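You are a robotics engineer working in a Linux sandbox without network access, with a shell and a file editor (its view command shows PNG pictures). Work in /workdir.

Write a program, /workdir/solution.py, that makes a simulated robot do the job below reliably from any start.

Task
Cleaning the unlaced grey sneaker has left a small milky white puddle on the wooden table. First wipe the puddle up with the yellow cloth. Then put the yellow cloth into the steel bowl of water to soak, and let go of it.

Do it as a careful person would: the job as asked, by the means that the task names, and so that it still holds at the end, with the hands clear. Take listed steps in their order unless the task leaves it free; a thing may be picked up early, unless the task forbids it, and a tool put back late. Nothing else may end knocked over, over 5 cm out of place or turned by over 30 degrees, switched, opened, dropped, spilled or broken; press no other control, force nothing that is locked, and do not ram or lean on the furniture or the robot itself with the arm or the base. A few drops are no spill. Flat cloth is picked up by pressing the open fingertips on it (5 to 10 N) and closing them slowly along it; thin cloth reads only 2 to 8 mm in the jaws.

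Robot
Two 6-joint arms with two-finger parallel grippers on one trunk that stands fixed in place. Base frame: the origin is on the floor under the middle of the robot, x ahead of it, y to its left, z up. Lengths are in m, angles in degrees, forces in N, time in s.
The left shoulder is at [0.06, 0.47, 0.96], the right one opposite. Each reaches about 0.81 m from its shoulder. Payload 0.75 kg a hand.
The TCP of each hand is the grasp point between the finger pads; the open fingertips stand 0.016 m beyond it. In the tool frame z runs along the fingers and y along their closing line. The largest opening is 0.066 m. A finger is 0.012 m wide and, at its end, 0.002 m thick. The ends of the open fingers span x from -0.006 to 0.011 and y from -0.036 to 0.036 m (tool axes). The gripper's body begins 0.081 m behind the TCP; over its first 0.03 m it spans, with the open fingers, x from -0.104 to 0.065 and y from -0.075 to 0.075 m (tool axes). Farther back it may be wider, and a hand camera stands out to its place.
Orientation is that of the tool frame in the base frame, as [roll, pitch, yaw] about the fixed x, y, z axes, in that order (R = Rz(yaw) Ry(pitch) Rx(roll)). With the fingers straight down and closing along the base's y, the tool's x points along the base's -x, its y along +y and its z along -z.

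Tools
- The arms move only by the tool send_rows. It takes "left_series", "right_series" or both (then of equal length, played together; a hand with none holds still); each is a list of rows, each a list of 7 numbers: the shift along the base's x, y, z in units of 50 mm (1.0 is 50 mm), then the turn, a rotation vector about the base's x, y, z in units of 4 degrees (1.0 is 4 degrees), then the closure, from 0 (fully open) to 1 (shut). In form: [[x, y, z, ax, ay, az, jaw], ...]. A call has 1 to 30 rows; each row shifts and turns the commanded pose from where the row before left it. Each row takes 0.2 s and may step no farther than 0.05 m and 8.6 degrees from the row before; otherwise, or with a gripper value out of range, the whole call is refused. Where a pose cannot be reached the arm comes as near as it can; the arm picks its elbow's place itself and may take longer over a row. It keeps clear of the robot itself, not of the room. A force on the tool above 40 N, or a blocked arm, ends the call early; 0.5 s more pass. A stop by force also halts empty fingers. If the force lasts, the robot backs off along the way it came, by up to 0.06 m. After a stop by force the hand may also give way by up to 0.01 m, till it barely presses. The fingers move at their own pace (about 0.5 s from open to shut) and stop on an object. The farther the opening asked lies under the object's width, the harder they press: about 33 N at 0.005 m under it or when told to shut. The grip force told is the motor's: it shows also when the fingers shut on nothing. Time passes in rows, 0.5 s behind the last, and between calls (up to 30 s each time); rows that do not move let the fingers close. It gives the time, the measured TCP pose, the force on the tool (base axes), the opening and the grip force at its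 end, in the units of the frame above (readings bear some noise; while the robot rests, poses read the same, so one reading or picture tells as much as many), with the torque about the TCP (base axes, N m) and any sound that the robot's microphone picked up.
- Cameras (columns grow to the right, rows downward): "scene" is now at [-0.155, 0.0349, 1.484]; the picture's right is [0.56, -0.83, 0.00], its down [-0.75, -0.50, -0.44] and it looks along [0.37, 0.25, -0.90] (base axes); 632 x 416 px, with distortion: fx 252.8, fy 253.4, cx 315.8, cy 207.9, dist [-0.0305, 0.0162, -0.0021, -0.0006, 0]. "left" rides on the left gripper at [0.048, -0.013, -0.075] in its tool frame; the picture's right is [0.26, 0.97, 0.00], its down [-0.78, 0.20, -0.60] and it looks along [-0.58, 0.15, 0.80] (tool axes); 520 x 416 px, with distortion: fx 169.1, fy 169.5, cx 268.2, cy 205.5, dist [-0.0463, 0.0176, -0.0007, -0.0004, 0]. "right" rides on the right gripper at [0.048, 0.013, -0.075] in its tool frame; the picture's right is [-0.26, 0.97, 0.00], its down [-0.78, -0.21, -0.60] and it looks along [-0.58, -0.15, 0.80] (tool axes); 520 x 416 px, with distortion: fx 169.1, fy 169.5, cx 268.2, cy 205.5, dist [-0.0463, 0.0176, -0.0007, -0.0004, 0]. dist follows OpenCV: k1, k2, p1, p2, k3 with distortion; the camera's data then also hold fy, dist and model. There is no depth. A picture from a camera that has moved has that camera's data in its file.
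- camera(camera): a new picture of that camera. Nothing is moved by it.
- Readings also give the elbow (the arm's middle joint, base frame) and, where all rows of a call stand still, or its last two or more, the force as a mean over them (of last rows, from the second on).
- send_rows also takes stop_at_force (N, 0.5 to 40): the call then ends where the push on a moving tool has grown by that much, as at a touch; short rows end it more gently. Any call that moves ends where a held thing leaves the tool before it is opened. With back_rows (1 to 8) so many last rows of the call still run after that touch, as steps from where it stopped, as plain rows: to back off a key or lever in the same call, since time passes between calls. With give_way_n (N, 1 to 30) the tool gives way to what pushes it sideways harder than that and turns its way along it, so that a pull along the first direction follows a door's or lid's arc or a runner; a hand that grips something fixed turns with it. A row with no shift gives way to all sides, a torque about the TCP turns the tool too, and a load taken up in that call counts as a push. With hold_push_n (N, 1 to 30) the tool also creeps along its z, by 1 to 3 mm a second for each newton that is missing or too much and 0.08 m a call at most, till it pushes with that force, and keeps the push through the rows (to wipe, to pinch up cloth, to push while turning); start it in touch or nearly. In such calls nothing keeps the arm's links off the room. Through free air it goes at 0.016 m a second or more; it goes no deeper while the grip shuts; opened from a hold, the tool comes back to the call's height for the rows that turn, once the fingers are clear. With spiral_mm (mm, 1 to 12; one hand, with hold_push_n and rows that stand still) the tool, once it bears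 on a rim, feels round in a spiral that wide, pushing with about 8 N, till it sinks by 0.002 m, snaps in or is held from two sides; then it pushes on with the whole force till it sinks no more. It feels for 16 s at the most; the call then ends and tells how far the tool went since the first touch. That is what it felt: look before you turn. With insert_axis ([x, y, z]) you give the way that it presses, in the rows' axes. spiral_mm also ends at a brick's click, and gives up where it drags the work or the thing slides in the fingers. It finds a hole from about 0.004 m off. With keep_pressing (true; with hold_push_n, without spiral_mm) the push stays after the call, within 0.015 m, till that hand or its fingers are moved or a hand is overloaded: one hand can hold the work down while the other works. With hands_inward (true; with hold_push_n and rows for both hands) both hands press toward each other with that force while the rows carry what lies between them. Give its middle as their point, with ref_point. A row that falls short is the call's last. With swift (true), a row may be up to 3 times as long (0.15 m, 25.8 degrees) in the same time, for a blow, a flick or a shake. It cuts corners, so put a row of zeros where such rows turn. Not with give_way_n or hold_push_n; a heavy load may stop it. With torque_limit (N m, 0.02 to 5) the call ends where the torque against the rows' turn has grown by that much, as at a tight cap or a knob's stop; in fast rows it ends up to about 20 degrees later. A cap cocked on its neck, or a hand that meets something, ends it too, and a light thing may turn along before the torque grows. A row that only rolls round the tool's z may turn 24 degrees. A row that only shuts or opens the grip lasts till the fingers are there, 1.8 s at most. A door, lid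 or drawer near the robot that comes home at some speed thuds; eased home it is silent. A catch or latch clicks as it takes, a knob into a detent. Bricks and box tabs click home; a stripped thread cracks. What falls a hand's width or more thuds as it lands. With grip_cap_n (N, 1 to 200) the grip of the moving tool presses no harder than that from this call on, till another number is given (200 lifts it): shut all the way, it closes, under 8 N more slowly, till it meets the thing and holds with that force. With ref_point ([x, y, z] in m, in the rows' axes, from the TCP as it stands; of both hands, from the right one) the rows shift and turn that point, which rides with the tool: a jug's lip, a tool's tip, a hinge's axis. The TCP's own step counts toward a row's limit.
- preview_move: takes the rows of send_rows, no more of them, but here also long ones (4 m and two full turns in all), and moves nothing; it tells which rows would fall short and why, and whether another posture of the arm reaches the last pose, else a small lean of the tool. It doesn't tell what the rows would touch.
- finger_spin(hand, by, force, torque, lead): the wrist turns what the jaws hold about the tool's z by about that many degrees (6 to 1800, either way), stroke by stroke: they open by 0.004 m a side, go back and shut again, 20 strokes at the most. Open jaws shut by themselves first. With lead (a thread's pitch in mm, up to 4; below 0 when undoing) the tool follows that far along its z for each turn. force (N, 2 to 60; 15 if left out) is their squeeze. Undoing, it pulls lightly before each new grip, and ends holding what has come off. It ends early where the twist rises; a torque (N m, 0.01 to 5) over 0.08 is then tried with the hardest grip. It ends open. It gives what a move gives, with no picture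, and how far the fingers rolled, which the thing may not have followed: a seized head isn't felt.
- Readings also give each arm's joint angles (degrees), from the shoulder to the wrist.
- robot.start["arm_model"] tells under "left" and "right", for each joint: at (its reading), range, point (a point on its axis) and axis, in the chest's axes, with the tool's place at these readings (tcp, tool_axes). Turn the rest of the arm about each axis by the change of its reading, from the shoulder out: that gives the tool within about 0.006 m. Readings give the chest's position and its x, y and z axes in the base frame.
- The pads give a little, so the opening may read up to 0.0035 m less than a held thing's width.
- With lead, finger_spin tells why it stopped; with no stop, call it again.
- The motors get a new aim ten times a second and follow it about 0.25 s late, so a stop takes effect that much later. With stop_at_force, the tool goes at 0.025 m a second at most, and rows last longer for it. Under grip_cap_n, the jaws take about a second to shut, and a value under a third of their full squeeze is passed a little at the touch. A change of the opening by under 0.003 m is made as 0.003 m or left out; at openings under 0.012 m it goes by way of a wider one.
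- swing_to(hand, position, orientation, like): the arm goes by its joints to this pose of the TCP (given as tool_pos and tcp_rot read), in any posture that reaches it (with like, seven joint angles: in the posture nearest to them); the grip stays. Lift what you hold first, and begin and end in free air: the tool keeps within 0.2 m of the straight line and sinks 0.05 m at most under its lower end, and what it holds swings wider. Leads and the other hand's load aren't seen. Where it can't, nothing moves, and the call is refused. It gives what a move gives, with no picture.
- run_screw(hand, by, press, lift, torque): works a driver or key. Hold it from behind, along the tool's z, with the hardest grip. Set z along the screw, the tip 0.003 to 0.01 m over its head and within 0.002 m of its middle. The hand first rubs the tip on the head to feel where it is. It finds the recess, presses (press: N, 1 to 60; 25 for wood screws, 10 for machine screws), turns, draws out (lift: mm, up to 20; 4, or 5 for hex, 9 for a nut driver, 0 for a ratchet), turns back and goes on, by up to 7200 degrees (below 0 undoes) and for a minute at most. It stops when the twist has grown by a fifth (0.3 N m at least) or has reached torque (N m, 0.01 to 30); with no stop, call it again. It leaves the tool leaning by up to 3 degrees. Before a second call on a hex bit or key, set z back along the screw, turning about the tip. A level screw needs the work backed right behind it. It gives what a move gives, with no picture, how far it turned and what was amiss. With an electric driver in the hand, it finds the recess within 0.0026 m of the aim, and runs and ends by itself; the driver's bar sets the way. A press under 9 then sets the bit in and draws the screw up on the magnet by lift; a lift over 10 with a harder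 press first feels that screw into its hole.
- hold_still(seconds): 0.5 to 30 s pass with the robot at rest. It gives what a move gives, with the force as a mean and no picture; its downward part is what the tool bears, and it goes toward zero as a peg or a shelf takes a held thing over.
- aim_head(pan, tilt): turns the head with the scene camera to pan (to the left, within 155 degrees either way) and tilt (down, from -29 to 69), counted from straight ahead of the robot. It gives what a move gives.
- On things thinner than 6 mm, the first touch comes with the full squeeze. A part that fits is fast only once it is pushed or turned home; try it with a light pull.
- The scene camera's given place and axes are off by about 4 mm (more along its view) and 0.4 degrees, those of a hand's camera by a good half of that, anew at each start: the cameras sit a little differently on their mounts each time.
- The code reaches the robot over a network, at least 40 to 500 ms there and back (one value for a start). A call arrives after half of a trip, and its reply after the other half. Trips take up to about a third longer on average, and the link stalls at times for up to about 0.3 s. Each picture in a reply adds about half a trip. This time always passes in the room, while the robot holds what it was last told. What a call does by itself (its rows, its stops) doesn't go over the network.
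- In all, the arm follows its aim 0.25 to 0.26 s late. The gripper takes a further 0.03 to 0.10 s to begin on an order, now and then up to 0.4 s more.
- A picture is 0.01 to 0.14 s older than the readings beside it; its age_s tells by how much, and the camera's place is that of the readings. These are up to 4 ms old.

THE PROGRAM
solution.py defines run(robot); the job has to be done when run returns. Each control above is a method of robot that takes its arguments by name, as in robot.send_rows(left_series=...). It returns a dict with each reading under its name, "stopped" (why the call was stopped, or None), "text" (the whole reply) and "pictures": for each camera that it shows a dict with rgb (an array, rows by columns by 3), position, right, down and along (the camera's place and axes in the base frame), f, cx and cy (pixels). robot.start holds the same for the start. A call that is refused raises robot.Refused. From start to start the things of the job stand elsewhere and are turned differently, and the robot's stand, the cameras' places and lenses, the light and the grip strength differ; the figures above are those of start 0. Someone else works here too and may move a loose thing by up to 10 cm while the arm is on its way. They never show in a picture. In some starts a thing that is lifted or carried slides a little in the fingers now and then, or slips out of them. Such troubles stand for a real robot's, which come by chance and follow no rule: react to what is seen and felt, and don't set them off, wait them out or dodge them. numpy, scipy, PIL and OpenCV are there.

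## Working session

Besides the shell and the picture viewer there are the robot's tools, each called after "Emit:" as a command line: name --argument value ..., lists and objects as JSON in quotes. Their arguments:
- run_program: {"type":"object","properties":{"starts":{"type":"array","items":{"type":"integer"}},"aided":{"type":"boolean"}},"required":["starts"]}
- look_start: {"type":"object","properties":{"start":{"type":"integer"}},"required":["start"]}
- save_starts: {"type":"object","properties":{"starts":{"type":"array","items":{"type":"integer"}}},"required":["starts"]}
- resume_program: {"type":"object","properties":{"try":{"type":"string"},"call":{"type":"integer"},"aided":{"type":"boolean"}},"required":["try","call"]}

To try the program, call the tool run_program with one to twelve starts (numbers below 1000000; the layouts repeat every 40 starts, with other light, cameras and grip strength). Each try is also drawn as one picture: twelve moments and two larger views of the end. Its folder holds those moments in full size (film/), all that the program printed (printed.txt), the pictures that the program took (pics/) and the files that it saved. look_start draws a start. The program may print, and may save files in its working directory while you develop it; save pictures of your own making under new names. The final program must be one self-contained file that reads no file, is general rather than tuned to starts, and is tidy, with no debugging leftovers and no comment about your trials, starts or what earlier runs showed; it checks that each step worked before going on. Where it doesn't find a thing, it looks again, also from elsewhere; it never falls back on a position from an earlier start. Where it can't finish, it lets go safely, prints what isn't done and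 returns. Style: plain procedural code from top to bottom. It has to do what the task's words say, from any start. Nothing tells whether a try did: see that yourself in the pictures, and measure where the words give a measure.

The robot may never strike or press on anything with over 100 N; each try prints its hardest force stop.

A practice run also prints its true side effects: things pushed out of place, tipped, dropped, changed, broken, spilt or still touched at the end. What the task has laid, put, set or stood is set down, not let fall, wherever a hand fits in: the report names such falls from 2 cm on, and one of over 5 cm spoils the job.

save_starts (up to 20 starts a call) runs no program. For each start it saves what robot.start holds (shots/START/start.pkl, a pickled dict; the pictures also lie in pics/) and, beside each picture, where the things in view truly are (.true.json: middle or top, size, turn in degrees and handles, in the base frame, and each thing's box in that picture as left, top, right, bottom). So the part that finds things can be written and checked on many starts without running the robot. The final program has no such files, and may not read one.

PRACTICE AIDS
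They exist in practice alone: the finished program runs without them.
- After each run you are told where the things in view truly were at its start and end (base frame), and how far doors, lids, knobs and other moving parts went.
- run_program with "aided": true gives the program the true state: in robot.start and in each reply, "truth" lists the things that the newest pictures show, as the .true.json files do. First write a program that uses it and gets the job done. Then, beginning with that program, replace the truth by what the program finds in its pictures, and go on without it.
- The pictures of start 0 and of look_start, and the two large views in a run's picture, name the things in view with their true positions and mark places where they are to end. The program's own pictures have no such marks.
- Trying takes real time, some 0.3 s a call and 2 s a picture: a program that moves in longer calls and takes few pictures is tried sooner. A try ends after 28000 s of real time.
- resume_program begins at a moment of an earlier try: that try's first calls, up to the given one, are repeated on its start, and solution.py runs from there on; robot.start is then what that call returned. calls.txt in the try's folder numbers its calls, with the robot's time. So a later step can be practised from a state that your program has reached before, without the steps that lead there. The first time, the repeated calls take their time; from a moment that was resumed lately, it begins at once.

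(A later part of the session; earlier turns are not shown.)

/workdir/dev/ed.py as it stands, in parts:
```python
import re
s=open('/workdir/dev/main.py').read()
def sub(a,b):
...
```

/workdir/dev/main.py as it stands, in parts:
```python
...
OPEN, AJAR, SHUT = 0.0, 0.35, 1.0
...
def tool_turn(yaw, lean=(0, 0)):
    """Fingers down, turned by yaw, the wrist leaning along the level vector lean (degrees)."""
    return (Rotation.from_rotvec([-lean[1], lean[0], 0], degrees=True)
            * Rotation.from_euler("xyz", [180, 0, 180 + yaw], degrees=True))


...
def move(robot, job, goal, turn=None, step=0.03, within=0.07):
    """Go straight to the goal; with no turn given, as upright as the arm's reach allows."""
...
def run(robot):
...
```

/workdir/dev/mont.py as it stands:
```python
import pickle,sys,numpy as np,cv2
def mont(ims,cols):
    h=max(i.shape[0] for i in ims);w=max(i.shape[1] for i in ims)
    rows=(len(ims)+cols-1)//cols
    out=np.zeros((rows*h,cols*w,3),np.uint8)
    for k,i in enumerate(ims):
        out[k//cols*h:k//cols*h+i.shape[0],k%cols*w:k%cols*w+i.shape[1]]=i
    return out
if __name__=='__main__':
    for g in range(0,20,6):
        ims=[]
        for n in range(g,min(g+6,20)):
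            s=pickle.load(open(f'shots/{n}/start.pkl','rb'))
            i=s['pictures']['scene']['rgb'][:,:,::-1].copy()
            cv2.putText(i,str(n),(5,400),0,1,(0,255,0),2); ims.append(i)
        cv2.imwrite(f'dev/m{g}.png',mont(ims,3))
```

View /workdir/dev/a.png

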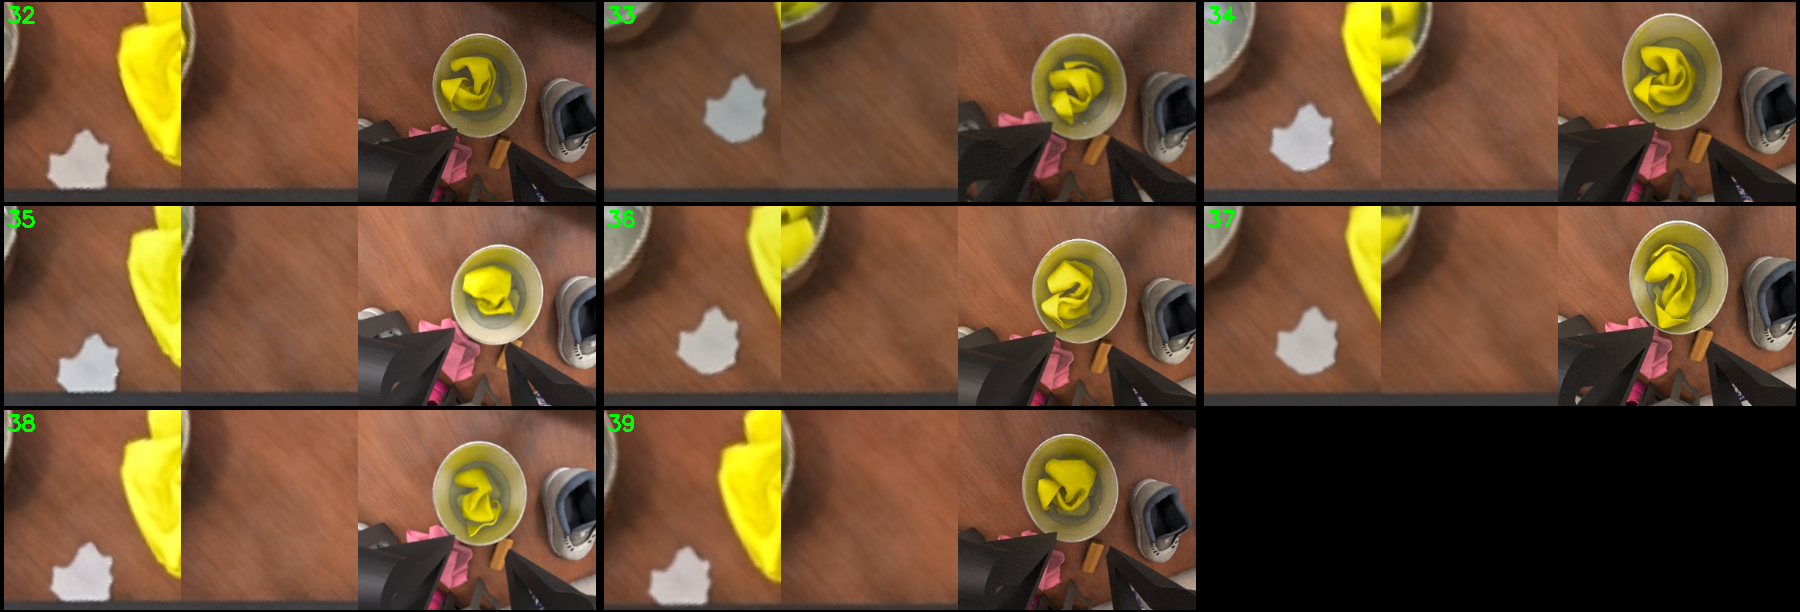

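View /workdir/dev/b.png

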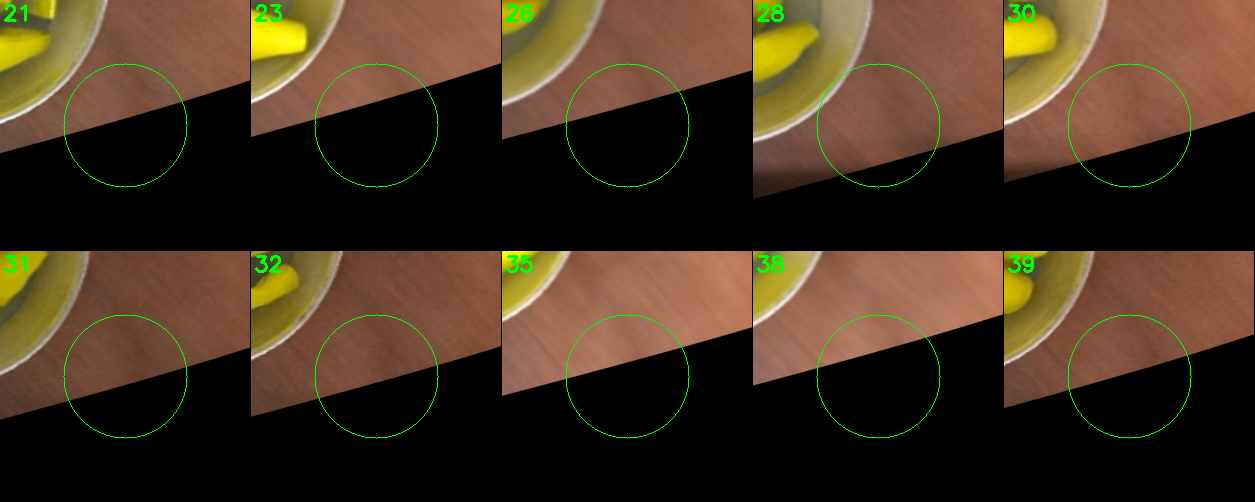

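```bash
cd /workdir && md5sum solution.py dev/main.py && ls -d runs/03[12]_* && cat dev/last.py && tail -3 runs/031_start21*/calls.txt
```

```text
4b980d3fa288bd20d47e4adbb444a7a5  solution.py
4b980d3fa288bd20d47e4adbb444a7a5  dev/main.py
runs/031_start20
runs/031_start21
runs/031_start22
runs/031_start23
runs/031_start24
runs/031_start25
runs/031_start26
runs/031_start27
runs/031_start28
runs/031_start29
runs/031_start30
runs/031_start31
runs/032_start32
runs/032_start33
runs/032_start34
runs/032_start35
runs/032_start36
runs/032_start37
runs/032_start38
runs/032_start39
import sys,glob,os
sys.path.insert(0,'/workdir/dev')
from geo import *
from mont import mont
k=int(sys.argv[1]); ims=[]
for d in sys.argv[2:]:
    f=sorted(glob.glob(d+'/pics/*left.png'))[k]
    im=cv2.imread(f); cv2.putText(im,os.path.basename(d),(5,405),0,.7,(0,255,0),2); ims.append(im)
cv2.imwrite('/workdir/dev/a.png',mont(ims,4))
35 71.1 s camera
36 72.0 s send_rows
37 72.1 s camera
```

```bash
cd /workdir && cat solution.py
```

```text
"""Wipe the puddle up with the yellow cloth, then leave the cloth in the bowl of water.

The left hand does the work. Pictures are redrawn as plan views on a level grid, so that
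sizes and places can be read from them in metres.
"""
import cv2
import numpy as np
from scipy import ndimage
from scipy.spatial.transform import Rotation

# The room and the robot (m, base frame).
TABLE_Z = 0.75
CLOTH_Z = TABLE_Z + 0.02                # mean height of a crumpled cloth
BOWL_R, RIM_Z = 0.094, TABLE_Z + 0.087
DECK_X, DECK_Z = 0.18, 0.833            # front edge and top of the plate that bears the arms
SHOULDER = np.array([0.06, 0.47, 0.96])
WRIST_REACH, WRIST_TO_TCP, TCP_TO_TIP = 0.55, 0.2, 0.016
RIGHT_REST = np.array([0.38, -0.45, 1.05])

# Heights of the TCP.
TOUCH_Z = TABLE_Z + TCP_TO_TIP
HOVER_Z = TABLE_Z + 0.19
LOOK_Z = TABLE_Z + 0.30
RELEASE_Z = RIM_Z - 0.027

# For a second look: x and y of the left hand, pan and tilt of the head.
OTHER_VIEWS = [(0.40, 0.16, 20, 55), (0.33, 0.10, 5, 45), (0.30, 0.55, 30, 60)]

OPEN, AJAR, SHUT = 0.0, 0.35, 1.0

# The cells of the plan views.
CELL = 0.002
GRID = np.stack(np.meshgrid(np.arange(0.10, 0.80, CELL), np.arange(-0.35, 0.80, CELL),
                            indexing="ij"), axis=-1)


# ---------------------------------------------------------------- seeing

def length(vectors):
    return np.linalg.norm(vectors, axis=-1)


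def unit(vector):
    return vector / max(length(vector), 1e-9)


def colour_at(pic, points):
    """The picture's colours at a 2-d array of points in the room; black where out of view."""
    axes = np.array([pic["right"], pic["down"], pic["along"]])
    seen = (points - pic["position"]) @ axes.T
    depth = np.maximum(seen[..., 2], 1e-3)
    x, y = seen[..., 0] / depth, seen[..., 1] / depth
    r2 = x * x + y * y
    k1, k2, p1, p2, k3 = pic["dist"]
    radial = 1 + r2 * (k1 + r2 * (k2 + r2 * k3))
    u = pic["cx"] + pic["f"] * (x * radial + 2 * p1 * x * y + p2 * (r2 + 2 * x * x))
    v = pic["cy"] + pic["fy"] * (y * radial + 2 * p2 * x * y + p1 * (r2 + 2 * y * y))
    pixels = np.where((r2 < 6)[..., None], np.dstack([u, v]), -10).astype(np.float32)
    return cv2.remap(np.ascontiguousarray(pic["rgb"]), pixels, None, cv2.INTER_LINEAR)


def head_picture(robot):
    """A picture from the head, its tilt corrected by where the dark edge of the deck shows."""
    pic = robot.camera(camera="scene")["pictures"]["scene"]
    ahead, left = np.mgrid[DECK_X - 0.03:DECK_X + 0.03:0.001, 0.05:0.35:0.005]
    strip = colour_at(pic, np.dstack([ahead, left, np.full_like(ahead, DECK_Z)]))
    red = np.median(strip[..., 0], axis=1)
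    if not 0 < 1.3 * red[0] < red[-1]:
        return pic
    edge = ahead[np.argmax(red > (red[0] + red[-1]) / 2), 0]
    eye = pic["position"]
    seen, due = np.arctan2([edge - eye[0], DECK_X - eye[0]], eye[2] - DECK_Z)
    tilt = Rotation.from_rotvec([0, seen - due, 0])
    return {**pic, **{axis: tilt.apply(np.array(pic[axis])) for axis in ("right", "down", "along")}}


def plan_view(pic, height):
    return colour_at(pic, np.dstack([GRID, np.full(GRID.shape[:2], height)]))


def sight_lines(pic, height):
    """Where the line of sight to each cell of the table passes this height."""
    eye = np.asarray(pic["position"])
    return GRID + (eye[:2] - GRID) * (height - TABLE_Z) / (eye[2] - TABLE_Z)


def hsv_within(rgb, low, high):
    return cv2.inRange(cv2.cvtColor(rgb, cv2.COLOR_RGB2HSV), low, high) > 0


def is_yellow(rgb):
    return hsv_within(rgb, (23, 160, 80), (36, 255, 255))


def is_wood(rgb):
    return hsv_within(rgb, (2, 76, 30), (17, 255, 255))


def is_pale(rgb):
    return hsv_within(rgb, (0, 0, 95), (180, 70, 255))


def area(mask):
    return mask.sum() * CELL ** 2


def grown(mask, by):
    return cv2.distanceTransform((~mask).astype(np.uint8), cv2.DIST_L2, 5) * CELL <= by


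def patches(mask, least_area):
    """The connected parts of a mask, largest first."""
    labels, _ = ndimage.label(mask)
    areas = np.bincount(labels.ravel())[1:] * CELL ** 2
    return [labels == i + 1 for i in np.argsort(-areas) if areas[i] >= least_area]


def find_cloth(pic):
    """The cells that the yellow cloth covers, or None."""
    found = patches(is_yellow(plan_view(pic, CLOTH_Z)), 0.001)
    return found[0] if found else None


def cloth_has_moved(pic, cloth):
    """Whether wood shows where the cloth lay, or cloth shows beside that place."""
    view = plan_view(pic, CLOTH_Z)
    left_bare = is_wood(view) & ~grown(~cloth, 0.01)
    beside = is_yellow(view) & grown(cloth, 0.12) & ~grown(cloth, 0.01)
    return area(left_bare | beside) > 0.1 * area(cloth)


def find_bowl(pic):
    """The middle of the bowl, or None: its rim is a circle with steel inside and wood outside."""
    view = plan_view(pic, RIM_Z)
    steel = (view[..., 1] > 0.82 * view[..., 0]) & (view[..., 1] > 75) & ~is_yellow(view)
    votes = steel.astype(np.float32) - (is_wood(view) & ~steel)
    half = int((BOWL_R + 0.012) / CELL)
    inward = BOWL_R - np.hypot(*np.mgrid[-half:half + 1, -half:half + 1]) * CELL
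    ring = np.sign(inward) * ((abs(inward) > 0.002) & (abs(inward) < 0.010))
    fit = cv2.filter2D(votes, -1, ring / abs(ring).sum(), borderType=cv2.BORDER_CONSTANT)
    return GRID[np.unravel_index(fit.argmax(), fit.shape)] if fit.max() > 0.45 else None


def table_in_sight(pic, bowl, margin=0.018):
    """The cells of the table that neither the robot's deck nor the bowl hides."""
    return ((sight_lines(pic, DECK_Z)[..., 0] > DECK_X + margin)
            & (length(sight_lines(pic, RIM_Z) - bowl) > BOWL_R + 0.012))


def find_puddle(pic, bowl):
    """The cells of the puddle, or None: a small, evenly pale patch with wood all round it."""
    view = plan_view(pic, TABLE_Z)
    wood, free = is_wood(view), table_in_sight(pic, bowl) & ~is_yellow(view)
    pale = is_pale(view) & (length(sight_lines(pic, RIM_Z) - bowl) > BOWL_R + 0.004)
    best, best_score = None, 0.6
    for patch in patches(ndimage.binary_opening(pale, iterations=3), 0.001):
        around = grown(patch, 0.016) & ~grown(patch, 0.006) & free
        if area(patch) > 0.02 or length(GRID[patch].mean(0) - SHOULDER[:2]) > 0.65:
            continue
        core = view[ndimage.binary_erosion(patch, iterations=2)].astype(float)
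        if area(around) > 0.0008:
            score = wood[around].mean() - 3 * core[:, 1].std() / core[:, 1].mean()
            if score > best_score:
                best, best_score = patch, score
    return best


def find_smears(pic, puddle, bowl):
    """The cells in and round the puddle that are still milky, or None if they can't be seen."""
    view = plan_view(pic, TABLE_Z)
    wood = view[grown(puddle, 0.08) & is_wood(view)]
    if not len(wood):
        return None
    robot_parts = hsv_within(view, (0, 0, 0), (180, 60, int(0.7 * np.median(wood[:, 0]))))
    bare = table_in_sight(pic, bowl, margin=0) & ~grown(robot_parts | is_yellow(view), 0.01)
    needed = puddle & table_in_sight(pic, bowl)
    if area(needed & bare) < 0.9 * area(needed):
        return None
    smooth = cv2.GaussianBlur(view.astype(np.float32), (0, 0), 1.5)
    whiteness = smooth[..., 2] / (smooth[..., 0] + 1) - np.median(wood[:, 2] / wood[:, 0])
    return bare & grown(puddle, 0.05) & (whiteness > 0.1)


def cloth_and_rim(pic, bowl):
    """The area of cloth that shows inside the bowl, and that which hangs out over the rim."""
    yellow = ndimage.binary_opening(is_yellow(plan_view(pic, RIM_Z)))
    inside = length(GRID - bowl) < BOWL_R + 0.005
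    joined = ndimage.binary_propagation(yellow & inside, mask=grown(yellow, 0.006))
    return area(yellow & inside), area(yellow & joined & ~inside)


def hanging_length(pic, tcp):
    """At most how far the cloth hangs below the TCP; 0 if none hangs there."""
    across = unit(np.cross(tcp - pic["position"], [0, 0, 1]))
    drop, side = np.meshgrid(np.arange(0, 0.4, CELL), np.arange(-0.15, 0.15, CELL), indexing="ij")
    points = tcp + side[..., None] * across - drop[..., None] * [0, 0, 1]
    for patch in patches(is_yellow(colour_at(pic, points)), 0.001):
        if np.hypot(drop, side)[patch].min() < 0.035:
            return drop[patch].max()
    return 0.0


# ---------------------------------------------------------------- planning

def tool_turn(yaw, lean=(0, 0)):
    """Fingers down, turned by yaw, the wrist leaning along the level vector lean (degrees)."""
    return (Rotation.from_rotvec([-lean[1], lean[0], 0], degrees=True)
            * Rotation.from_euler("xyz", [180, 0, 180 + yaw], degrees=True))


def in_reach(tcp, turn):
    return length(tcp - turn.apply([0, 0, WRIST_TO_TCP]) - SHOULDER) < WRIST_REACH


def upright_turn(tcp, yaw):
    """The most upright turn of the tool with which the arm reaches this place with ease."""
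    inward = unit(SHOULDER[:2] - tcp[:2])
    turns = [tool_turn(yaw, lean * inward) for lean in range(0, 43, 3)]
    return next((turn for turn in turns if in_reach(tcp, turn)), turns[-1])


def gripper_outline(opening):
    """Points on the gripper's outside, in tool axes from the fingertips."""
    fingers = [(x, side * (opening / 2 + 0.003 + 0.023 * t), -0.061 * t)
               for t in (0, 0.5, 1) for x in (-0.006 - 0.019 * t, 0.011 + 0.019 * t)
               for side in (-1, 1)]
    rail = [(x, y, -0.089) for x in (-0.022, 0.022) for y in np.linspace(-0.075, 0.075, 7)]
    cameras = [(x, y, z) for x, z in ((0.052, -0.088), (0.065, -0.1), (-0.1, -0.108), (-0.115, -0.129))
               for y in (-0.022, 0.022)]
    return np.array(fingers + rail + cameras)


def clearance(spots, turn, opening, bowl):
    """The gripper's distance from deck and bowl with its tips on each spot of the table."""
    outline = turn.apply(gripper_outline(opening))
    xy, z = spots[:, None] + outline[:, :2], TABLE_Z + outline[:, 2]
    deck = np.hypot(np.maximum(xy[..., 0] - DECK_X, 0), np.maximum(z - DECK_Z, 0))
    rim = np.hypot(np.maximum(length(xy - bowl) - BOWL_R - 0.006, 0), np.maximum(z - RIM_Z, 0))
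    return np.minimum(deck, rim).min(axis=1)


def tcp_over(spots, turn):
    """The TCP's places that put the fingertips on these spots of the table."""
    return np.insert(spots, 2, TABLE_Z, axis=-1) - turn.apply([0, 0, TCP_TO_TIP])


def fit_gripper(targets, spots, turns, opening, bowl):
    """Of (turn, cost) pairs, the turn that gets nearest to the targets, and the TCP's places."""
    best, least = None, np.inf
    for turn, cost in turns:
        free = spots[(clearance(spots, turn, opening, bowl) > 0.016)
                     & in_reach(tcp_over(spots, turn), turn)]
        if len(free):
            misses = length(targets[:, None] - free)
            cost += misses.min(axis=1).mean()
            if cost < least:
                best, least = (turn, tcp_over(free[misses.argmin(axis=1)], turn)), cost
    if best is None:
        raise InterruptedError("the gripper has no room there")
    return best


def plan_pinch_on_table(cloth, bowl):
    """A turn and a place for pinching the cloth near its middle, both fingertips level."""
    middle = GRID[cloth].mean(axis=0)
    depth = ndimage.distance_transform_edt(cloth) * CELL
    spots = GRID[::2, ::2][depth[::2, ::2] >= min(0.015, depth.max() / 2)]
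    outward = middle - SHOULDER[:2]
    turns = []
    for twist in (0, -30, 30, -60, 60, 90):
        yaw = np.arctan2(outward[1], outward[0]) + np.radians(twist)
        ahead = np.array([np.cos(yaw), np.sin(yaw)])
        turns += [(tool_turn(np.degrees(yaw), lean * ahead), 6e-4 * abs(lean) + 5e-5 * abs(twist))
                  for lean in range(-42, 25, 6)]
    turn, places = fit_gripper(middle[None], spots, turns, 0.066, bowl)
    return turn, places[0]


def plan_pinch(pic, cloth, bowl):
    """Turn, place and jaw for a pinch on the table or the bowl's floor, never on its rim."""
    inside, outside = cloth_and_rim(pic, bowl)
    from_bowl = sight_lines(pic, RIM_Z - 0.02) - bowl
    on_table = cloth & (length(from_bowl) > BOWL_R + 0.05) if inside > 0.001 else cloth
    if on_table.any() and inside < max(outside, 0.003):
        return *plan_pinch_on_table(on_table, bowl), OPEN
    place = np.array([*(bowl + 0.012 * unit(from_bowl[cloth].mean(axis=0))), TOUCH_Z + 0.015])
    return upright_turn(place, 0), place, AJAR


def spiral(laps, radii, count):
    """Points round the origin whose radius runs through the radii at these numbers of laps."""
    lap = np.linspace(0, laps[-1], count)
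    return np.interp(lap, laps, radii)[:, None] * np.c_[np.cos(2 * np.pi * lap), np.sin(2 * np.pi * lap)]


def plan_wipe(wet, bowl):
    """A turn and a path of the TCP that circles over the wet cells, clear of deck and bowl."""
    low, high = GRID[wet].min(axis=0), GRID[wet].max(axis=0)
    middle, radius = (low + high) / 2, np.clip((high - low).max() / 2 + 0.006, 0.035, 0.06)
    targets = middle + radius * spiral([0, 0.5, 2, 3.5, 5, 6.3, 7], [0, 1, 1, 0.35, 1, 1, 0], 91)
    spots = GRID[::2, ::2][length(GRID[::2, ::2] - middle) < radius + 0.05]
    turns = [(tool_turn(yaw, (ahead, left)), 1.5e-4 * np.hypot(ahead, left) + 2e-5 * abs(yaw))
             for yaw in (-60, -30, 0, 30) for ahead in (0, 10, 20) for left in (-25, -12, 0, 12)]
    return fit_gripper(targets, spots, turns, 0.004, bowl)


# ---------------------------------------------------------------- moving

def tcp_now(job):
    return np.array(job["reading"]["left_tool_pos"])


def turn_now(job):
    return Rotation.from_euler("xyz", job["reading"]["left_tcp_rot"], degrees=True)


def yaw_of(turn):
    ahead = turn.apply([-1, 0, 0])
    return np.degrees(np.arctan2(ahead[1], ahead[0]))


def row(jaw, shift=(0, 0, 0), spin=(0, 0, 0)):
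    return [float(v) for v in (*np.divide(shift, 0.05), *np.divide(spin, 4), jaw)]


def feels_cloth(job):
    width, force = job["reading"]["left_gripper_width"], job["reading"]["left_grip_force"]
    return job["jaw"] == SHUT and 0.001 < width < 0.03 and force > 1


def play(robot, job, rows, **options):
    """Send rows to the left hand. A stop or a lost cloth interrupts the step under way."""
    for first in range(0, len(rows), 30):
        felt = feels_cloth(job)
        job["reading"] = robot.send_rows(left_series=rows[first:first + 30], **options)
        if job["reading"]["stopped"]:
            raise InterruptedError(job["reading"]["stopped"])
        if felt and not feels_cloth(job):
            raise InterruptedError("the fingers feel no cloth")


def move(robot, job, goal, turn=None, step=0.03, within=0.07):
    """Go straight to the goal; with no turn given, as upright as the arm's reach allows."""
    goal = np.asarray(goal, float)
    if turn is None:
        turn = upright_turn(goal, yaw_of(turn_now(job)))
    shift, spin = goal - tcp_now(job), (turn * turn_now(job).inv()).as_rotvec(degrees=True)
    count = int(max(length(shift) / step, length(spin) / 7)) + 1
    play(robot, job, [row(job["jaw"], shift / count, spin / count)] * count)
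    if length(goal - tcp_now(job)) > within:
        raise InterruptedError("the hand doesn't get to its place")


def rise(robot, job, height):
    if tcp_now(job)[2] < height - 0.02:
        move(robot, job, [*tcp_now(job)[:2], height], step=0.025)


def set_jaw(robot, job, jaw, count, **options):
    rows = [row(value) for value in np.linspace(job["jaw"], jaw, count + 1)[1:]]
    job["jaw"] = jaw
    play(robot, job, rows + [row(jaw)] * 2, **options)


def release(robot, job):
    for _ in range(3):
        set_jaw(robot, job, AJAR, 2)
        if job["reading"]["left_gripper_width"] > 0.03:
            return
    job["jaw"] = SHUT
    raise InterruptedError("the fingers don't open")


def press_down(robot, job, force, below):
    """Creep down till the fingertips bear on the table through the cloth."""
    for _ in range(3):
        play(robot, job, [row(job["jaw"])] * 7, hold_push_n=force)
        if tcp_now(job)[2] < below:
            return
    raise InterruptedError("the fingers don't get down to the table")


def park_right_hand(robot, job):
    shift = RIGHT_REST - job["reading"]["right_tool_pos"]
    if length(shift) > 0.08:
        count = int(length(shift) / 0.045) + 1
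        job["reading"] = robot.send_rows(right_series=[row(OPEN, shift / count)] * count)
    if length(RIGHT_REST - job["reading"]["right_tool_pos"]) > 0.1:
        raise InterruptedError("the right hand doesn't get out of the way")


# ---------------------------------------------------------------- the steps

def look_for(robot, job, name, find):
    """Look, if need be with hand and head moved, till the bowl and the named thing both show."""
    for view in [None, *OTHER_VIEWS]:
        if view is not None:
            x, y, pan, tilt = view
            rise(robot, job, LOOK_Z)
            move(robot, job, [x, y, LOOK_Z + 0.07])
            robot.aim_head(pan=pan, tilt=tilt)
        pic = head_picture(robot)
        bowl = find_bowl(pic)
        if bowl is not None:
            job["bowl"] = bowl
            found = find(pic)
            if found is not None:
                return pic, found
    raise InterruptedError(f"can't see {'the bowl' if bowl is None else name}")


def confirm_bowl(robot, job):
    """Take a picture, and interrupt the step under way if the bowl stands elsewhere in it."""
    pic = head_picture(robot)
    bowl = find_bowl(pic)
    if bowl is not None and length(bowl - job["bowl"]) > 0.012:
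        job["bowl"] = bowl
        raise InterruptedError("the bowl has moved")
    return pic


def holds_cloth(robot, job):
    """Whether the fingers feel the cloth or, failing that, it is seen hanging from them."""
    if job["jaw"] != SHUT or feels_cloth(job):
        return feels_cloth(job)
    rise(robot, job, LOOK_Z)
    return hanging_length(head_picture(robot), tcp_now(job)) > 0


def pick_up_cloth(robot, job):
    rise(robot, job, HOVER_Z)
    pic, cloth = look_for(robot, job, "the yellow cloth", find_cloth)
    turn, place, job["jaw"] = plan_pinch(pic, cloth, job["bowl"])
    above = np.array([*place[:2], HOVER_Z])
    move(robot, job, above, upright_turn(above, yaw_of(turn)), step=0.04)
    move(robot, job, place + [0, 0, 0.07], turn)
    if cloth_has_moved(confirm_bowl(robot, job), cloth):
        raise InterruptedError("the cloth has moved")
    move(robot, job, place + [0, 0, 0.012], turn, step=0.015)
    press_down(robot, job, 5, below=place[2] + 0.015)
    set_jaw(robot, job, SHUT, 5, hold_push_n=5, grip_cap_n=200)
    # Once off the table, the fingers can close up firmly on the fold.
    play(robot, job, [row(SHUT, (0, 0, 0.015))] * 3)
    play(robot, job, [row(SHUT)] * 2, grip_cap_n=25)
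    rise(robot, job, HOVER_Z + 0.02)


def wipe_puddle(robot, job):
    turn, path = plan_wipe(job["wet"], job["bowl"])
    free_side = unit(unit(path[0, :2] - job["bowl"]) + [1, 0])
    rise(robot, job, HOVER_Z)
    move(robot, job, [*(path[0, :2] + 0.06 * free_side), HOVER_Z], tool_turn(yaw_of(turn)))
    confirm_bowl(robot, job)
    move(robot, job, path[0] + [*(0.03 * free_side), 0.06], turn, step=0.02)
    move(robot, job, path[0] + [0, 0, 0.015], turn, step=0.015)
    confirm_bowl(robot, job)
    press_down(robot, job, 3, below=path[0, 2] + 0.025)
    play(robot, job, [row(SHUT, shift) for shift in np.diff(path, axis=0)], hold_push_n=3)
    move(robot, job, [*(path[-1, :2] + 0.04 * free_side), HOVER_Z], turn, step=0.025)


def check_table(robot, job):
    """Hold the cloth beyond the puddle and note what is left of it."""
    middle = GRID[job["puddle"]].mean(axis=0)
    move(robot, job, [*(middle + [0.09, -0.03]), LOOK_Z - 0.02])
    _, job["wet"] = look_for(robot, job, "the wiped place",
                             lambda pic: find_smears(pic, job["puddle"], job["bowl"]))
    job["wiped"] = area(job["wet"]) < 1e-4


def put_cloth_in_bowl(robot, job):
    rise(robot, job, LOOK_Z - 0.02)
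    pic, _ = look_for(robot, job, "the bowl", find_bowl)
    above = np.array([*job["bowl"], RIM_Z + np.clip(hanging_length(pic, tcp_now(job)), 0.18, 0.32)])
    rise(robot, job, above[2])
    move(robot, job, above, upright_turn(above, 0), step=0.02)
    move(robot, job, above - [0, 0, 0.02])
    confirm_bowl(robot, job)
    move(robot, job, [*job["bowl"], RIM_Z + 0.06], step=0.015, within=0.04)
    confirm_bowl(robot, job)
    # Circling on the way down draws corners that hang over the rim into the bowl.
    helix = np.c_[spiral([0, 0.3, 1.5, 2], [0, 0.045, 0.045, 0], 31), np.linspace(0, -0.07, 31)]
    play(robot, job, [row(SHUT, shift) for shift in np.diff(helix, axis=0)])
    move(robot, job, [*job["bowl"], RELEASE_Z], step=0.012, within=0.025)
    release(robot, job)
    rise(robot, job, LOOK_Z)


def cloth_is_in_bowl(robot, job):
    """Look from the head, and from the hand for the side of the bowl that the head can't see."""
    rise(robot, job, LOOK_Z)
    pic, _ = look_for(robot, job, "the yellow cloth", find_cloth)
    areas = [cloth_and_rim(pic, job["bowl"])]
    move(robot, job, [*job["bowl"], LOOK_Z])
    pic = robot.camera(camera="left")["pictures"]["left"]
    bowl = find_bowl(pic)
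    if bowl is not None:
        areas.append(cloth_and_rim(pic, bowl))
    inside, outside = np.max(areas, axis=0)
    return inside > 0.003 and outside < 0.1 * inside


def let_go_safely(robot, job):
    """Lay a cloth that is still held on the table, and lift the hand clear."""
    if holds_cloth(robot, job):
        turn, path = plan_wipe(job["puddle"], job["bowl"])
        rise(robot, job, HOVER_Z)
        move(robot, job, [*path[0, :2], tcp_now(job)[2]])
        move(robot, job, path[0] + [0, 0, 0.03], turn, step=0.02)
        release(robot, job)
    rise(robot, job, LOOK_Z)


def run(robot):
    job = {"reading": robot.start, "jaw": OPEN, "wiped": False}
    try:
        park_right_hand(robot, job)
        robot.aim_head(pan=20, tilt=52)
        _, job["puddle"] = look_for(robot, job, "the puddle", lambda pic: find_puddle(pic, job["bowl"]))
    except (InterruptedError, robot.Refused) as trouble:
        print(f"Not done: the puddle isn't wiped and the cloth isn't in the bowl ({trouble}).")
        return
    job["wet"] = job["puddle"]

    # Each pass checks how things stand and takes the step that is due.
    for _ in range(14):
        try:
            if not holds_cloth(robot, job):
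                if job["wiped"] and cloth_is_in_bowl(robot, job):
                    print("Done: the puddle is wiped up and the cloth is soaking in the bowl.")
                    return
                pick_up_cloth(robot, job)
            elif not job["wiped"]:
                wipe_puddle(robot, job)
                check_table(robot, job)
            else:
                put_cloth_in_bowl(robot, job)
        except (InterruptedError, robot.Refused) as trouble:
            print(f"Trying again: {trouble}")

    try:
        let_go_safely(robot, job)
    except (InterruptedError, robot.Refused) as trouble:
        print(f"Couldn't get clear: {trouble}")
    if not job["wiped"]:
        print("Not done: the puddle isn't all wiped up.")
    print("Not done: the cloth isn't soaking in the bowl.")
```

```bash
cd /workdir && for s in 21 23 26 28 30 31 32 35 38 39; do d=$(ls -d runs/03[12]_start$s); echo $d $(tail -1 $d/calls.txt); done
python - <<'E'
src=open('/workdir/dev/main.py').read()
head=src[:src.index('def run(robot):')]
open('/workdir/dev/sliver.py','w').write(head+'''def run(robot):
    job = {"reading": robot.hold_still(seconds=0.5), "jaw": AJAR}
    move(robot, job, [0.27, 0.2, 1.03], tool_turn(0, (10, 0)))
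    move(robot, job, [0.25, 0.2, 0.98], tool_turn(0, (15, 0)))
    robot.camera(camera="left")
''')
E
cp dev/sliver.py solution.py; ls runs/031_start21 runs/031_start21/pics; cat runs/031_start21/printed.txt; sed -n 1,60p dev/geo.py
```

```text
runs/031_start21 37 72.1 s camera
runs/031_start23 39 80.8 s camera
runs/031_start26 38 73.7 s camera
runs/031_start28 38 86.3 s camera
runs/031_start30 38 82.7 s camera
runs/031_start31 38 79.6 s camera
runs/032_start32 39 78.1 s camera
runs/032_start35 39 92.1 s camera
runs/032_start38 38 71.3 s camera
runs/032_start39 38 77.4 s camera
runs/031_start21:
calls.txt
film
film.png
pics
printed.txt
solution.py

runs/031_start21/pics:
000_left.json
000_left.png
000_right.json
000_right.png
000_scene.json
000_scene.png
002_scene.json
002_scene.png
003_scene.json
003_scene.png
006_scene.json
006_scene.png
016_scene.json
016_scene.png
019_scene.json
019_scene.png
029_scene.json
029_scene.png
030_scene.json
030_scene.png
033_scene.json
033_scene.png
035_scene.json
035_scene.png
042_scene.json
042_scene.png
044_left.json
044_left.png
Done: the puddle is wiped up and the cloth is soaking in the bowl.
import numpy as np,cv2,pickle,json
def K(p): return np.array([[p['f'],0,p['cx']],[0,p.get('fy',p['f']),p['cy']],[0,0,1.]])
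def Rm(p): return np.array([p['right'],p['down'],p['along']],float)
def rays(p,uv):
    uv=np.asarray(uv,float).reshape(-1,1,2)
    n=cv2.undistortPointsIter(uv,K(p),np.asarray(p['dist'],float),None,None,(3,50,1e-9)).reshape(-1,2)
    return np.c_[n,np.ones(len(n))]@Rm(p)
def onplane(p,uv,z):
    d=rays(p,uv);o=np.asarray(p['position']);return o+d*((z-o[2])/d[:,2])[:,None]
def proj(p,P):
    c=(np.asarray(P,float).reshape(-1,3)-p['position'])@Rm(p).T
    z=np.maximum(c[:,2],1e-6);x=c[:,0]/z;y=c[:,1]/z;r=x*x+y*y
    k1,k2,p1,p2,k3=p['dist'];s=1+k1*r+k2*r*r+k3*r**3
    u=(x*s+2*p1*x*y+p2*(r+2*x*x))*p['f']+p['cx'];v=(y*s+p1*(r+2*y*y)+2*p2*x*y)*p['fy']+p['cy']
    bad=(c[:,2]<0.01)|(r>6)
    u[bad]=-1e4;v[bad]=-1e4
    return np.c_[u,v]
def top(p,z,x=(0.05,0.75),y=(-0.2,0.7),res=0.001,grid=True):
    xs=np.arange(x[1],x[0],-res);ys=np.arange(y[1],y[0],-res)
    Y,X=np.meshgrid(ys,xs)
    uv=proj(p,np.c_[X.ravel(),Y.ravel(),np.full(X.size,z)]).astype(np.float32).reshape(*X.shape,2)
    im=cv2.remap(p['rgb'][:,:,::-1].copy(),uv[...,0],uv[...,1],cv2.INTER_LINEAR)
    if grid:
        for g in np.arange(-1,1,0.1):
            r=int(round((x[1]-g)/res));c=int(round((y[1]-g)/res))
            if 0<=r<im.shape[0]: im[r,::4]=(0,255,0);cv2.putText(im,f'{g:.1f}',(2,r),0,.4,(0,255,0))
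            if 0<=c<im.shape[1]: im[::4,c]=(0,255,0);cv2.putText(im,f'{g:.1f}',(c,12),0,.4,(0,255,0))
    return im
def load(n): return pickle.load(open(f'/workdir/shots/{n}/start.pkl','rb'))
def loadpic(path):
    p=json.load(open(path.replace('.png','.json')))
    for k in ('position','right','down','along','dist'): p[k]=np.array(p[k],float)
    p['rgb']=cv2.imread(path)[:,:,::-1].copy();return p
```

Emit:
resume_program --try "031_start21" --call 37

```text
start 21: the program ran to its end; ended at 76 s after 4 calls; force stops 0; side effects: none; picture: runs/033_start21/film.png
truly, at the start (base frame, m): microfibre cloth middle [0.352, 0.082, 0.768], its own corners [[0.213, 0.048, 0.753], [0.313, 0.041, 0.778], [0.458, 0.132, 0.764], [0.329, 0.154, 0.752]], 45% lying open; steel bowl middle [0.344, 0.354, 0.793], turned -38.0 degrees; horsehair brush middle [0.508, 0.479, 0.771], turned 1.0 degrees; unlaced sneaker middle [0.375, 0.63, 0.814], turned 45.0 degrees; microfibre cloth middle [0.578, 0.299, 0.762], its own corners [[0.567, 0.213, 0.757], [0.542, 0.352, 0.768], [0.644, 0.398, 0.752], [0.498, 0.345, 0.768]], 44% lying open
truly, at the end (base frame, m): microfibre cloth middle [0.34, 0.352, 0.791], its own corners [[0.31, 0.36, 0.759], [0.318, 0.291, 0.815], [0.37, 0.396, 0.767], [0.304, 0.327, 0.764]], 19% lying open; steel bowl middle [0.344, 0.354, 0.793], turned -38.0 degrees; shoe stacker middle [0.626, 0.139, 0.824], turned -47.0 degrees; microfibre cloth middle [0.578, 0.299, 0.762], its own corners [[0.567, 0.213, 0.757], [0.542, 0.352, 0.768], [0.644, 0.398, 0.752], [0.498, 0.345, 0.768]], 44% lying open; laced sneaker middle [0.619, 0.133, 0.805], turned 51.0 degrees; horsehair brush middle [0.508, 0.479, 0.771], turned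 1.0 degrees
```

```bash
cd /workdir && ls runs/033_start21/pics && python dev/last.py -1 runs/033_start21
```

```text
048_left.json
048_left.png
053_left.json
053_left.png
```

View /workdir/dev/a.png

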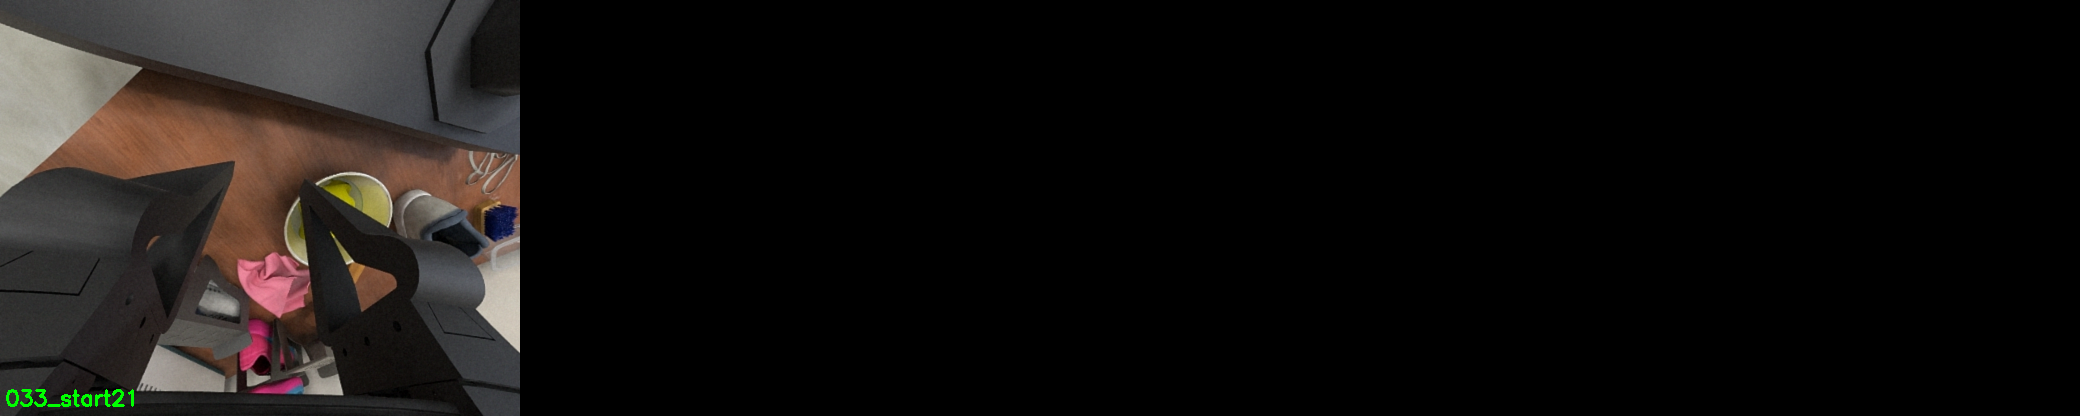

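Emit:
resume_program --try "031_start23" --call 39

```text
start 23: the program ran to its end; ended at 85 s after 4 calls; force stops 0; side effects: none; picture: runs/034_start23/film.png
truly, at the start (base frame, m): microfibre cloth middle [0.352, 0.082, 0.768], its own corners [[0.213, 0.048, 0.753], [0.313, 0.041, 0.778], [0.458, 0.132, 0.764], [0.329, 0.154, 0.752]], 45% lying open; steel bowl middle [0.36, 0.367, 0.793], turned 129.0 degrees; shoe stacker middle [0.626, 0.139, 0.824], turned -47.0 degrees; horsehair brush middle [0.508, 0.479, 0.771], turned 1.0 degrees; laced sneaker middle [0.619, 0.133, 0.805], turned 51.0 degrees; unlaced sneaker middle [0.375, 0.63, 0.814], turned 45.0 degrees; microfibre cloth middle [0.578, 0.299, 0.762], its own corners [[0.567, 0.213, 0.757], [0.542, 0.352, 0.768], [0.644, 0.398, 0.752], [0.498, 0.345, 0.768]], 44% lying open
truly, at the end (base frame, m): microfibre cloth middle [0.353, 0.358, 0.792], its own corners [[0.347, 0.367, 0.76], [0.329, 0.35, 0.783], [0.391, 0.379, 0.755], [0.312, 0.322, 0.784]], 19% lying open; steel bowl middle [0.36, 0.367, 0.793], turned 129.0 degrees; shoe stacker middle [0.626, 0.139, 0.824], turned -47.0 degrees; microfibre cloth middle [0.578, 0.299, 0.762], its own corners [[0.567, 0.213, 0.757], [0.542, 0.352, 0.768], [0.644, 0.398, 0.752], [0.498, 0.345, 0.768]], 44% lying open; laced sneaker middle [0.619, 0.133, 0.805], turned 51.0 degrees; horsehair brush middle [0.508, 0.479, 0.771], turned 1.0 degrees
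```

Emit:
resume_program --try "031_start26" --call 38

```text
start 26: the program ran to its end; ended at 79 s after 4 calls; force stops 0; side effects: none; picture: runs/035_start26/film.png
truly, at the start (base frame, m): microfibre cloth middle [0.352, 0.082, 0.768], its own corners [[0.213, 0.048, 0.753], [0.313, 0.041, 0.778], [0.458, 0.132, 0.764], [0.329, 0.154, 0.752]], 45% lying open; steel bowl middle [0.36, 0.36, 0.793], turned -132.0 degrees; horsehair brush middle [0.508, 0.479, 0.771], turned 1.0 degrees; unlaced sneaker middle [0.375, 0.63, 0.814], turned 45.0 degrees
truly, at the end (base frame, m): microfibre cloth middle [0.356, 0.364, 0.788], its own corners [[0.348, 0.389, 0.756], [0.435, 0.347, 0.83], [0.379, 0.322, 0.76], [0.319, 0.32, 0.772]], 18% lying open; steel bowl middle [0.36, 0.36, 0.793], turned -132.0 degrees; shoe stacker middle [0.626, 0.139, 0.824], turned -47.0 degrees; microfibre cloth middle [0.578, 0.299, 0.762], its own corners [[0.567, 0.213, 0.757], [0.542, 0.352, 0.768], [0.644, 0.398, 0.752], [0.498, 0.345, 0.768]], 44% lying open; laced sneaker middle [0.619, 0.133, 0.805], turned 51.0 degrees; horsehair brush middle [0.508, 0.479, 0.771], turned 1.0 degrees
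```

Emit:
resume_program --try "031_start28" --call 38

```text
start 28: the program ran to its end; ended at 91 s after 4 calls; force stops 0; side effects: none; picture: runs/036_start28/film.png
truly, at the start (base frame, m): microfibre cloth middle [0.352, 0.082, 0.768], its own corners [[0.213, 0.048, 0.753], [0.313, 0.041, 0.778], [0.458, 0.132, 0.764], [0.329, 0.154, 0.752]], 45% lying open; steel bowl middle [0.337, 0.352, 0.793], turned 46.0 degrees; unlaced sneaker middle [0.375, 0.63, 0.814], turned 45.0 degrees; shoe stacker middle [0.626, 0.139, 0.824], turned -47.0 degrees; horsehair brush middle [0.508, 0.479, 0.771], turned 1.0 degrees; laced sneaker middle [0.619, 0.133, 0.805], turned 51.0 degrees; bottle cap middle [0.651, 0.694, 0.931], turned -57.0 degrees
truly, at the end (base frame, m): microfibre cloth middle [0.339, 0.347, 0.789], its own corners [[0.303, 0.345, 0.756], [0.336, 0.313, 0.756], [0.387, 0.384, 0.792], [0.311, 0.32, 0.758]], 18% lying open; steel bowl middle [0.337, 0.352, 0.793], turned 46.0 degrees; shoe stacker middle [0.626, 0.139, 0.824], turned -47.0 degrees; microfibre cloth middle [0.578, 0.299, 0.762], its own corners [[0.567, 0.213, 0.757], [0.542, 0.352, 0.768], [0.644, 0.398, 0.752], [0.498, 0.345, 0.768]], 44% lying open; laced sneaker middle [0.619, 0.133, 0.805], turned 51.0 degrees; horsehair brush middle [0.508, 0.479, 0.771], turned 1.0 degrees
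```

Emit:
resume_program --try "031_start30" --call 38

```text
start 30: the program ran to its end; ended at 88 s after 4 calls; force stops 0; side effects: none; picture: runs/037_start30/film.png
truly, at the start (base frame, m): microfibre cloth middle [0.352, 0.082, 0.768], its own corners [[0.213, 0.048, 0.753], [0.313, 0.041, 0.778], [0.458, 0.132, 0.764], [0.329, 0.154, 0.752]], 45% lying open; steel bowl middle [0.343, 0.357, 0.793], turned -128.0 degrees; shoe stacker middle [0.626, 0.139, 0.824], turned -47.0 degrees; horsehair brush middle [0.508, 0.479, 0.771], turned 1.0 degrees; unlaced sneaker middle [0.375, 0.63, 0.814], turned 45.0 degrees; laced sneaker middle [0.619, 0.133, 0.805], turned 51.0 degrees
truly, at the end (base frame, m): microfibre cloth middle [0.347, 0.351, 0.79], its own corners [[0.311, 0.385, 0.759], [0.309, 0.32, 0.766], [0.379, 0.414, 0.786], [0.296, 0.33, 0.791]], 19% lying open; steel bowl middle [0.343, 0.357, 0.793], turned -128.0 degrees; shoe stacker middle [0.626, 0.139, 0.824], turned -47.0 degrees; microfibre cloth middle [0.578, 0.299, 0.762], its own corners [[0.567, 0.213, 0.757], [0.542, 0.352, 0.768], [0.644, 0.398, 0.752], [0.498, 0.345, 0.768]], 44% lying open; laced sneaker middle [0.619, 0.133, 0.805], turned 51.0 degrees; horsehair brush middle [0.508, 0.479, 0.771], turned 1.0 degrees
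```

Emit:
resume_program --try "031_start31" --call 38

```text
start 31: the program ran to its end; ended at 84 s after 4 calls; force stops 0; side effects: none; picture: runs/038_start31/film.png
truly, at the start (base frame, m): microfibre cloth middle [0.352, 0.082, 0.768], its own corners [[0.213, 0.048, 0.753], [0.313, 0.041, 0.778], [0.458, 0.132, 0.764], [0.329, 0.154, 0.752]], 45% lying open; steel bowl middle [0.341, 0.372, 0.793], turned -134.0 degrees; unlaced sneaker middle [0.375, 0.63, 0.814], turned 45.0 degrees; horsehair brush middle [0.508, 0.479, 0.771], turned 1.0 degrees; bottle cap middle [0.651, 0.694, 0.931], turned -57.0 degrees; microfibre cloth middle [0.578, 0.299, 0.762], its own corners [[0.567, 0.213, 0.757], [0.542, 0.352, 0.768], [0.644, 0.398, 0.752], [0.498, 0.345, 0.768]], 44% lying open; shoelace middle [0.147, 0.691, 0.752]; wooden block brush middle [0.308, 0.793, 0.772], turned 43.0 degrees
truly, at the end (base frame, m): microfibre cloth middle [0.35, 0.365, 0.791], its own corners [[0.313, 0.354, 0.756], [0.339, 0.309, 0.792], [0.354, 0.416, 0.763], [0.311, 0.326, 0.787]], 18% lying open; steel bowl middle [0.341, 0.372, 0.793], turned -134.0 degrees; shoe stacker middle [0.626, 0.139, 0.824], turned -47.0 degrees; microfibre cloth middle [0.578, 0.299, 0.762], its own corners [[0.567, 0.213, 0.757], [0.542, 0.352, 0.768], [0.644, 0.398, 0.752], [0.498, 0.345, 0.768]], 44% lying open; laced sneaker middle [0.619, 0.133, 0.805], turned 51.0 degrees; horsehair brush middle [0.508, 0.479, 0.771], turned 1.0 degrees
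```

Emit:
resume_program --try "032_start32" --call 39

```text
start 32: the program ran to its end; ended at 83 s after 4 calls; force stops 0; side effects: none; picture: runs/039_start32/film.png
truly, at the start (base frame, m): microfibre cloth middle [0.352, 0.082, 0.768], its own corners [[0.213, 0.048, 0.753], [0.313, 0.041, 0.778], [0.458, 0.132, 0.764], [0.329, 0.154, 0.752]], 45% lying open; steel bowl middle [0.353, 0.37, 0.793], turned -141.0 degrees; unlaced sneaker middle [0.374, 0.63, 0.814], turned 45.0 degrees; horsehair brush middle [0.508, 0.48, 0.771], turned 1.0 degrees; shoe stacker middle [0.626, 0.139, 0.824], turned -46.0 degrees; shoelace middle [0.147, 0.691, 0.752]; laced sneaker middle [0.619, 0.134, 0.805], turned 51.0 degrees; bottle cap middle [0.65, 0.695, 0.931], turned -57.0 degrees; wooden block brush middle [0.307, 0.793, 0.772], turned 43.0 degrees
truly, at the end (base frame, m): microfibre cloth middle [0.346, 0.354, 0.793], its own corners [[0.346, 0.354, 0.758], [0.334, 0.368, 0.767], [0.395, 0.386, 0.761], [0.31, 0.323, 0.781]], 19% lying open; steel bowl middle [0.353, 0.37, 0.793], turned -141.0 degrees; shoe stacker middle [0.626, 0.139, 0.824], turned -46.0 degrees; microfibre cloth middle [0.578, 0.299, 0.762], its own corners [[0.567, 0.213, 0.757], [0.542, 0.352, 0.768], [0.644, 0.398, 0.752], [0.498, 0.345, 0.768]], 44% lying open; laced sneaker middle [0.619, 0.134, 0.805], turned 51.0 degrees; horsehair brush middle [0.508, 0.48, 0.771], turned 1.0 degrees
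```

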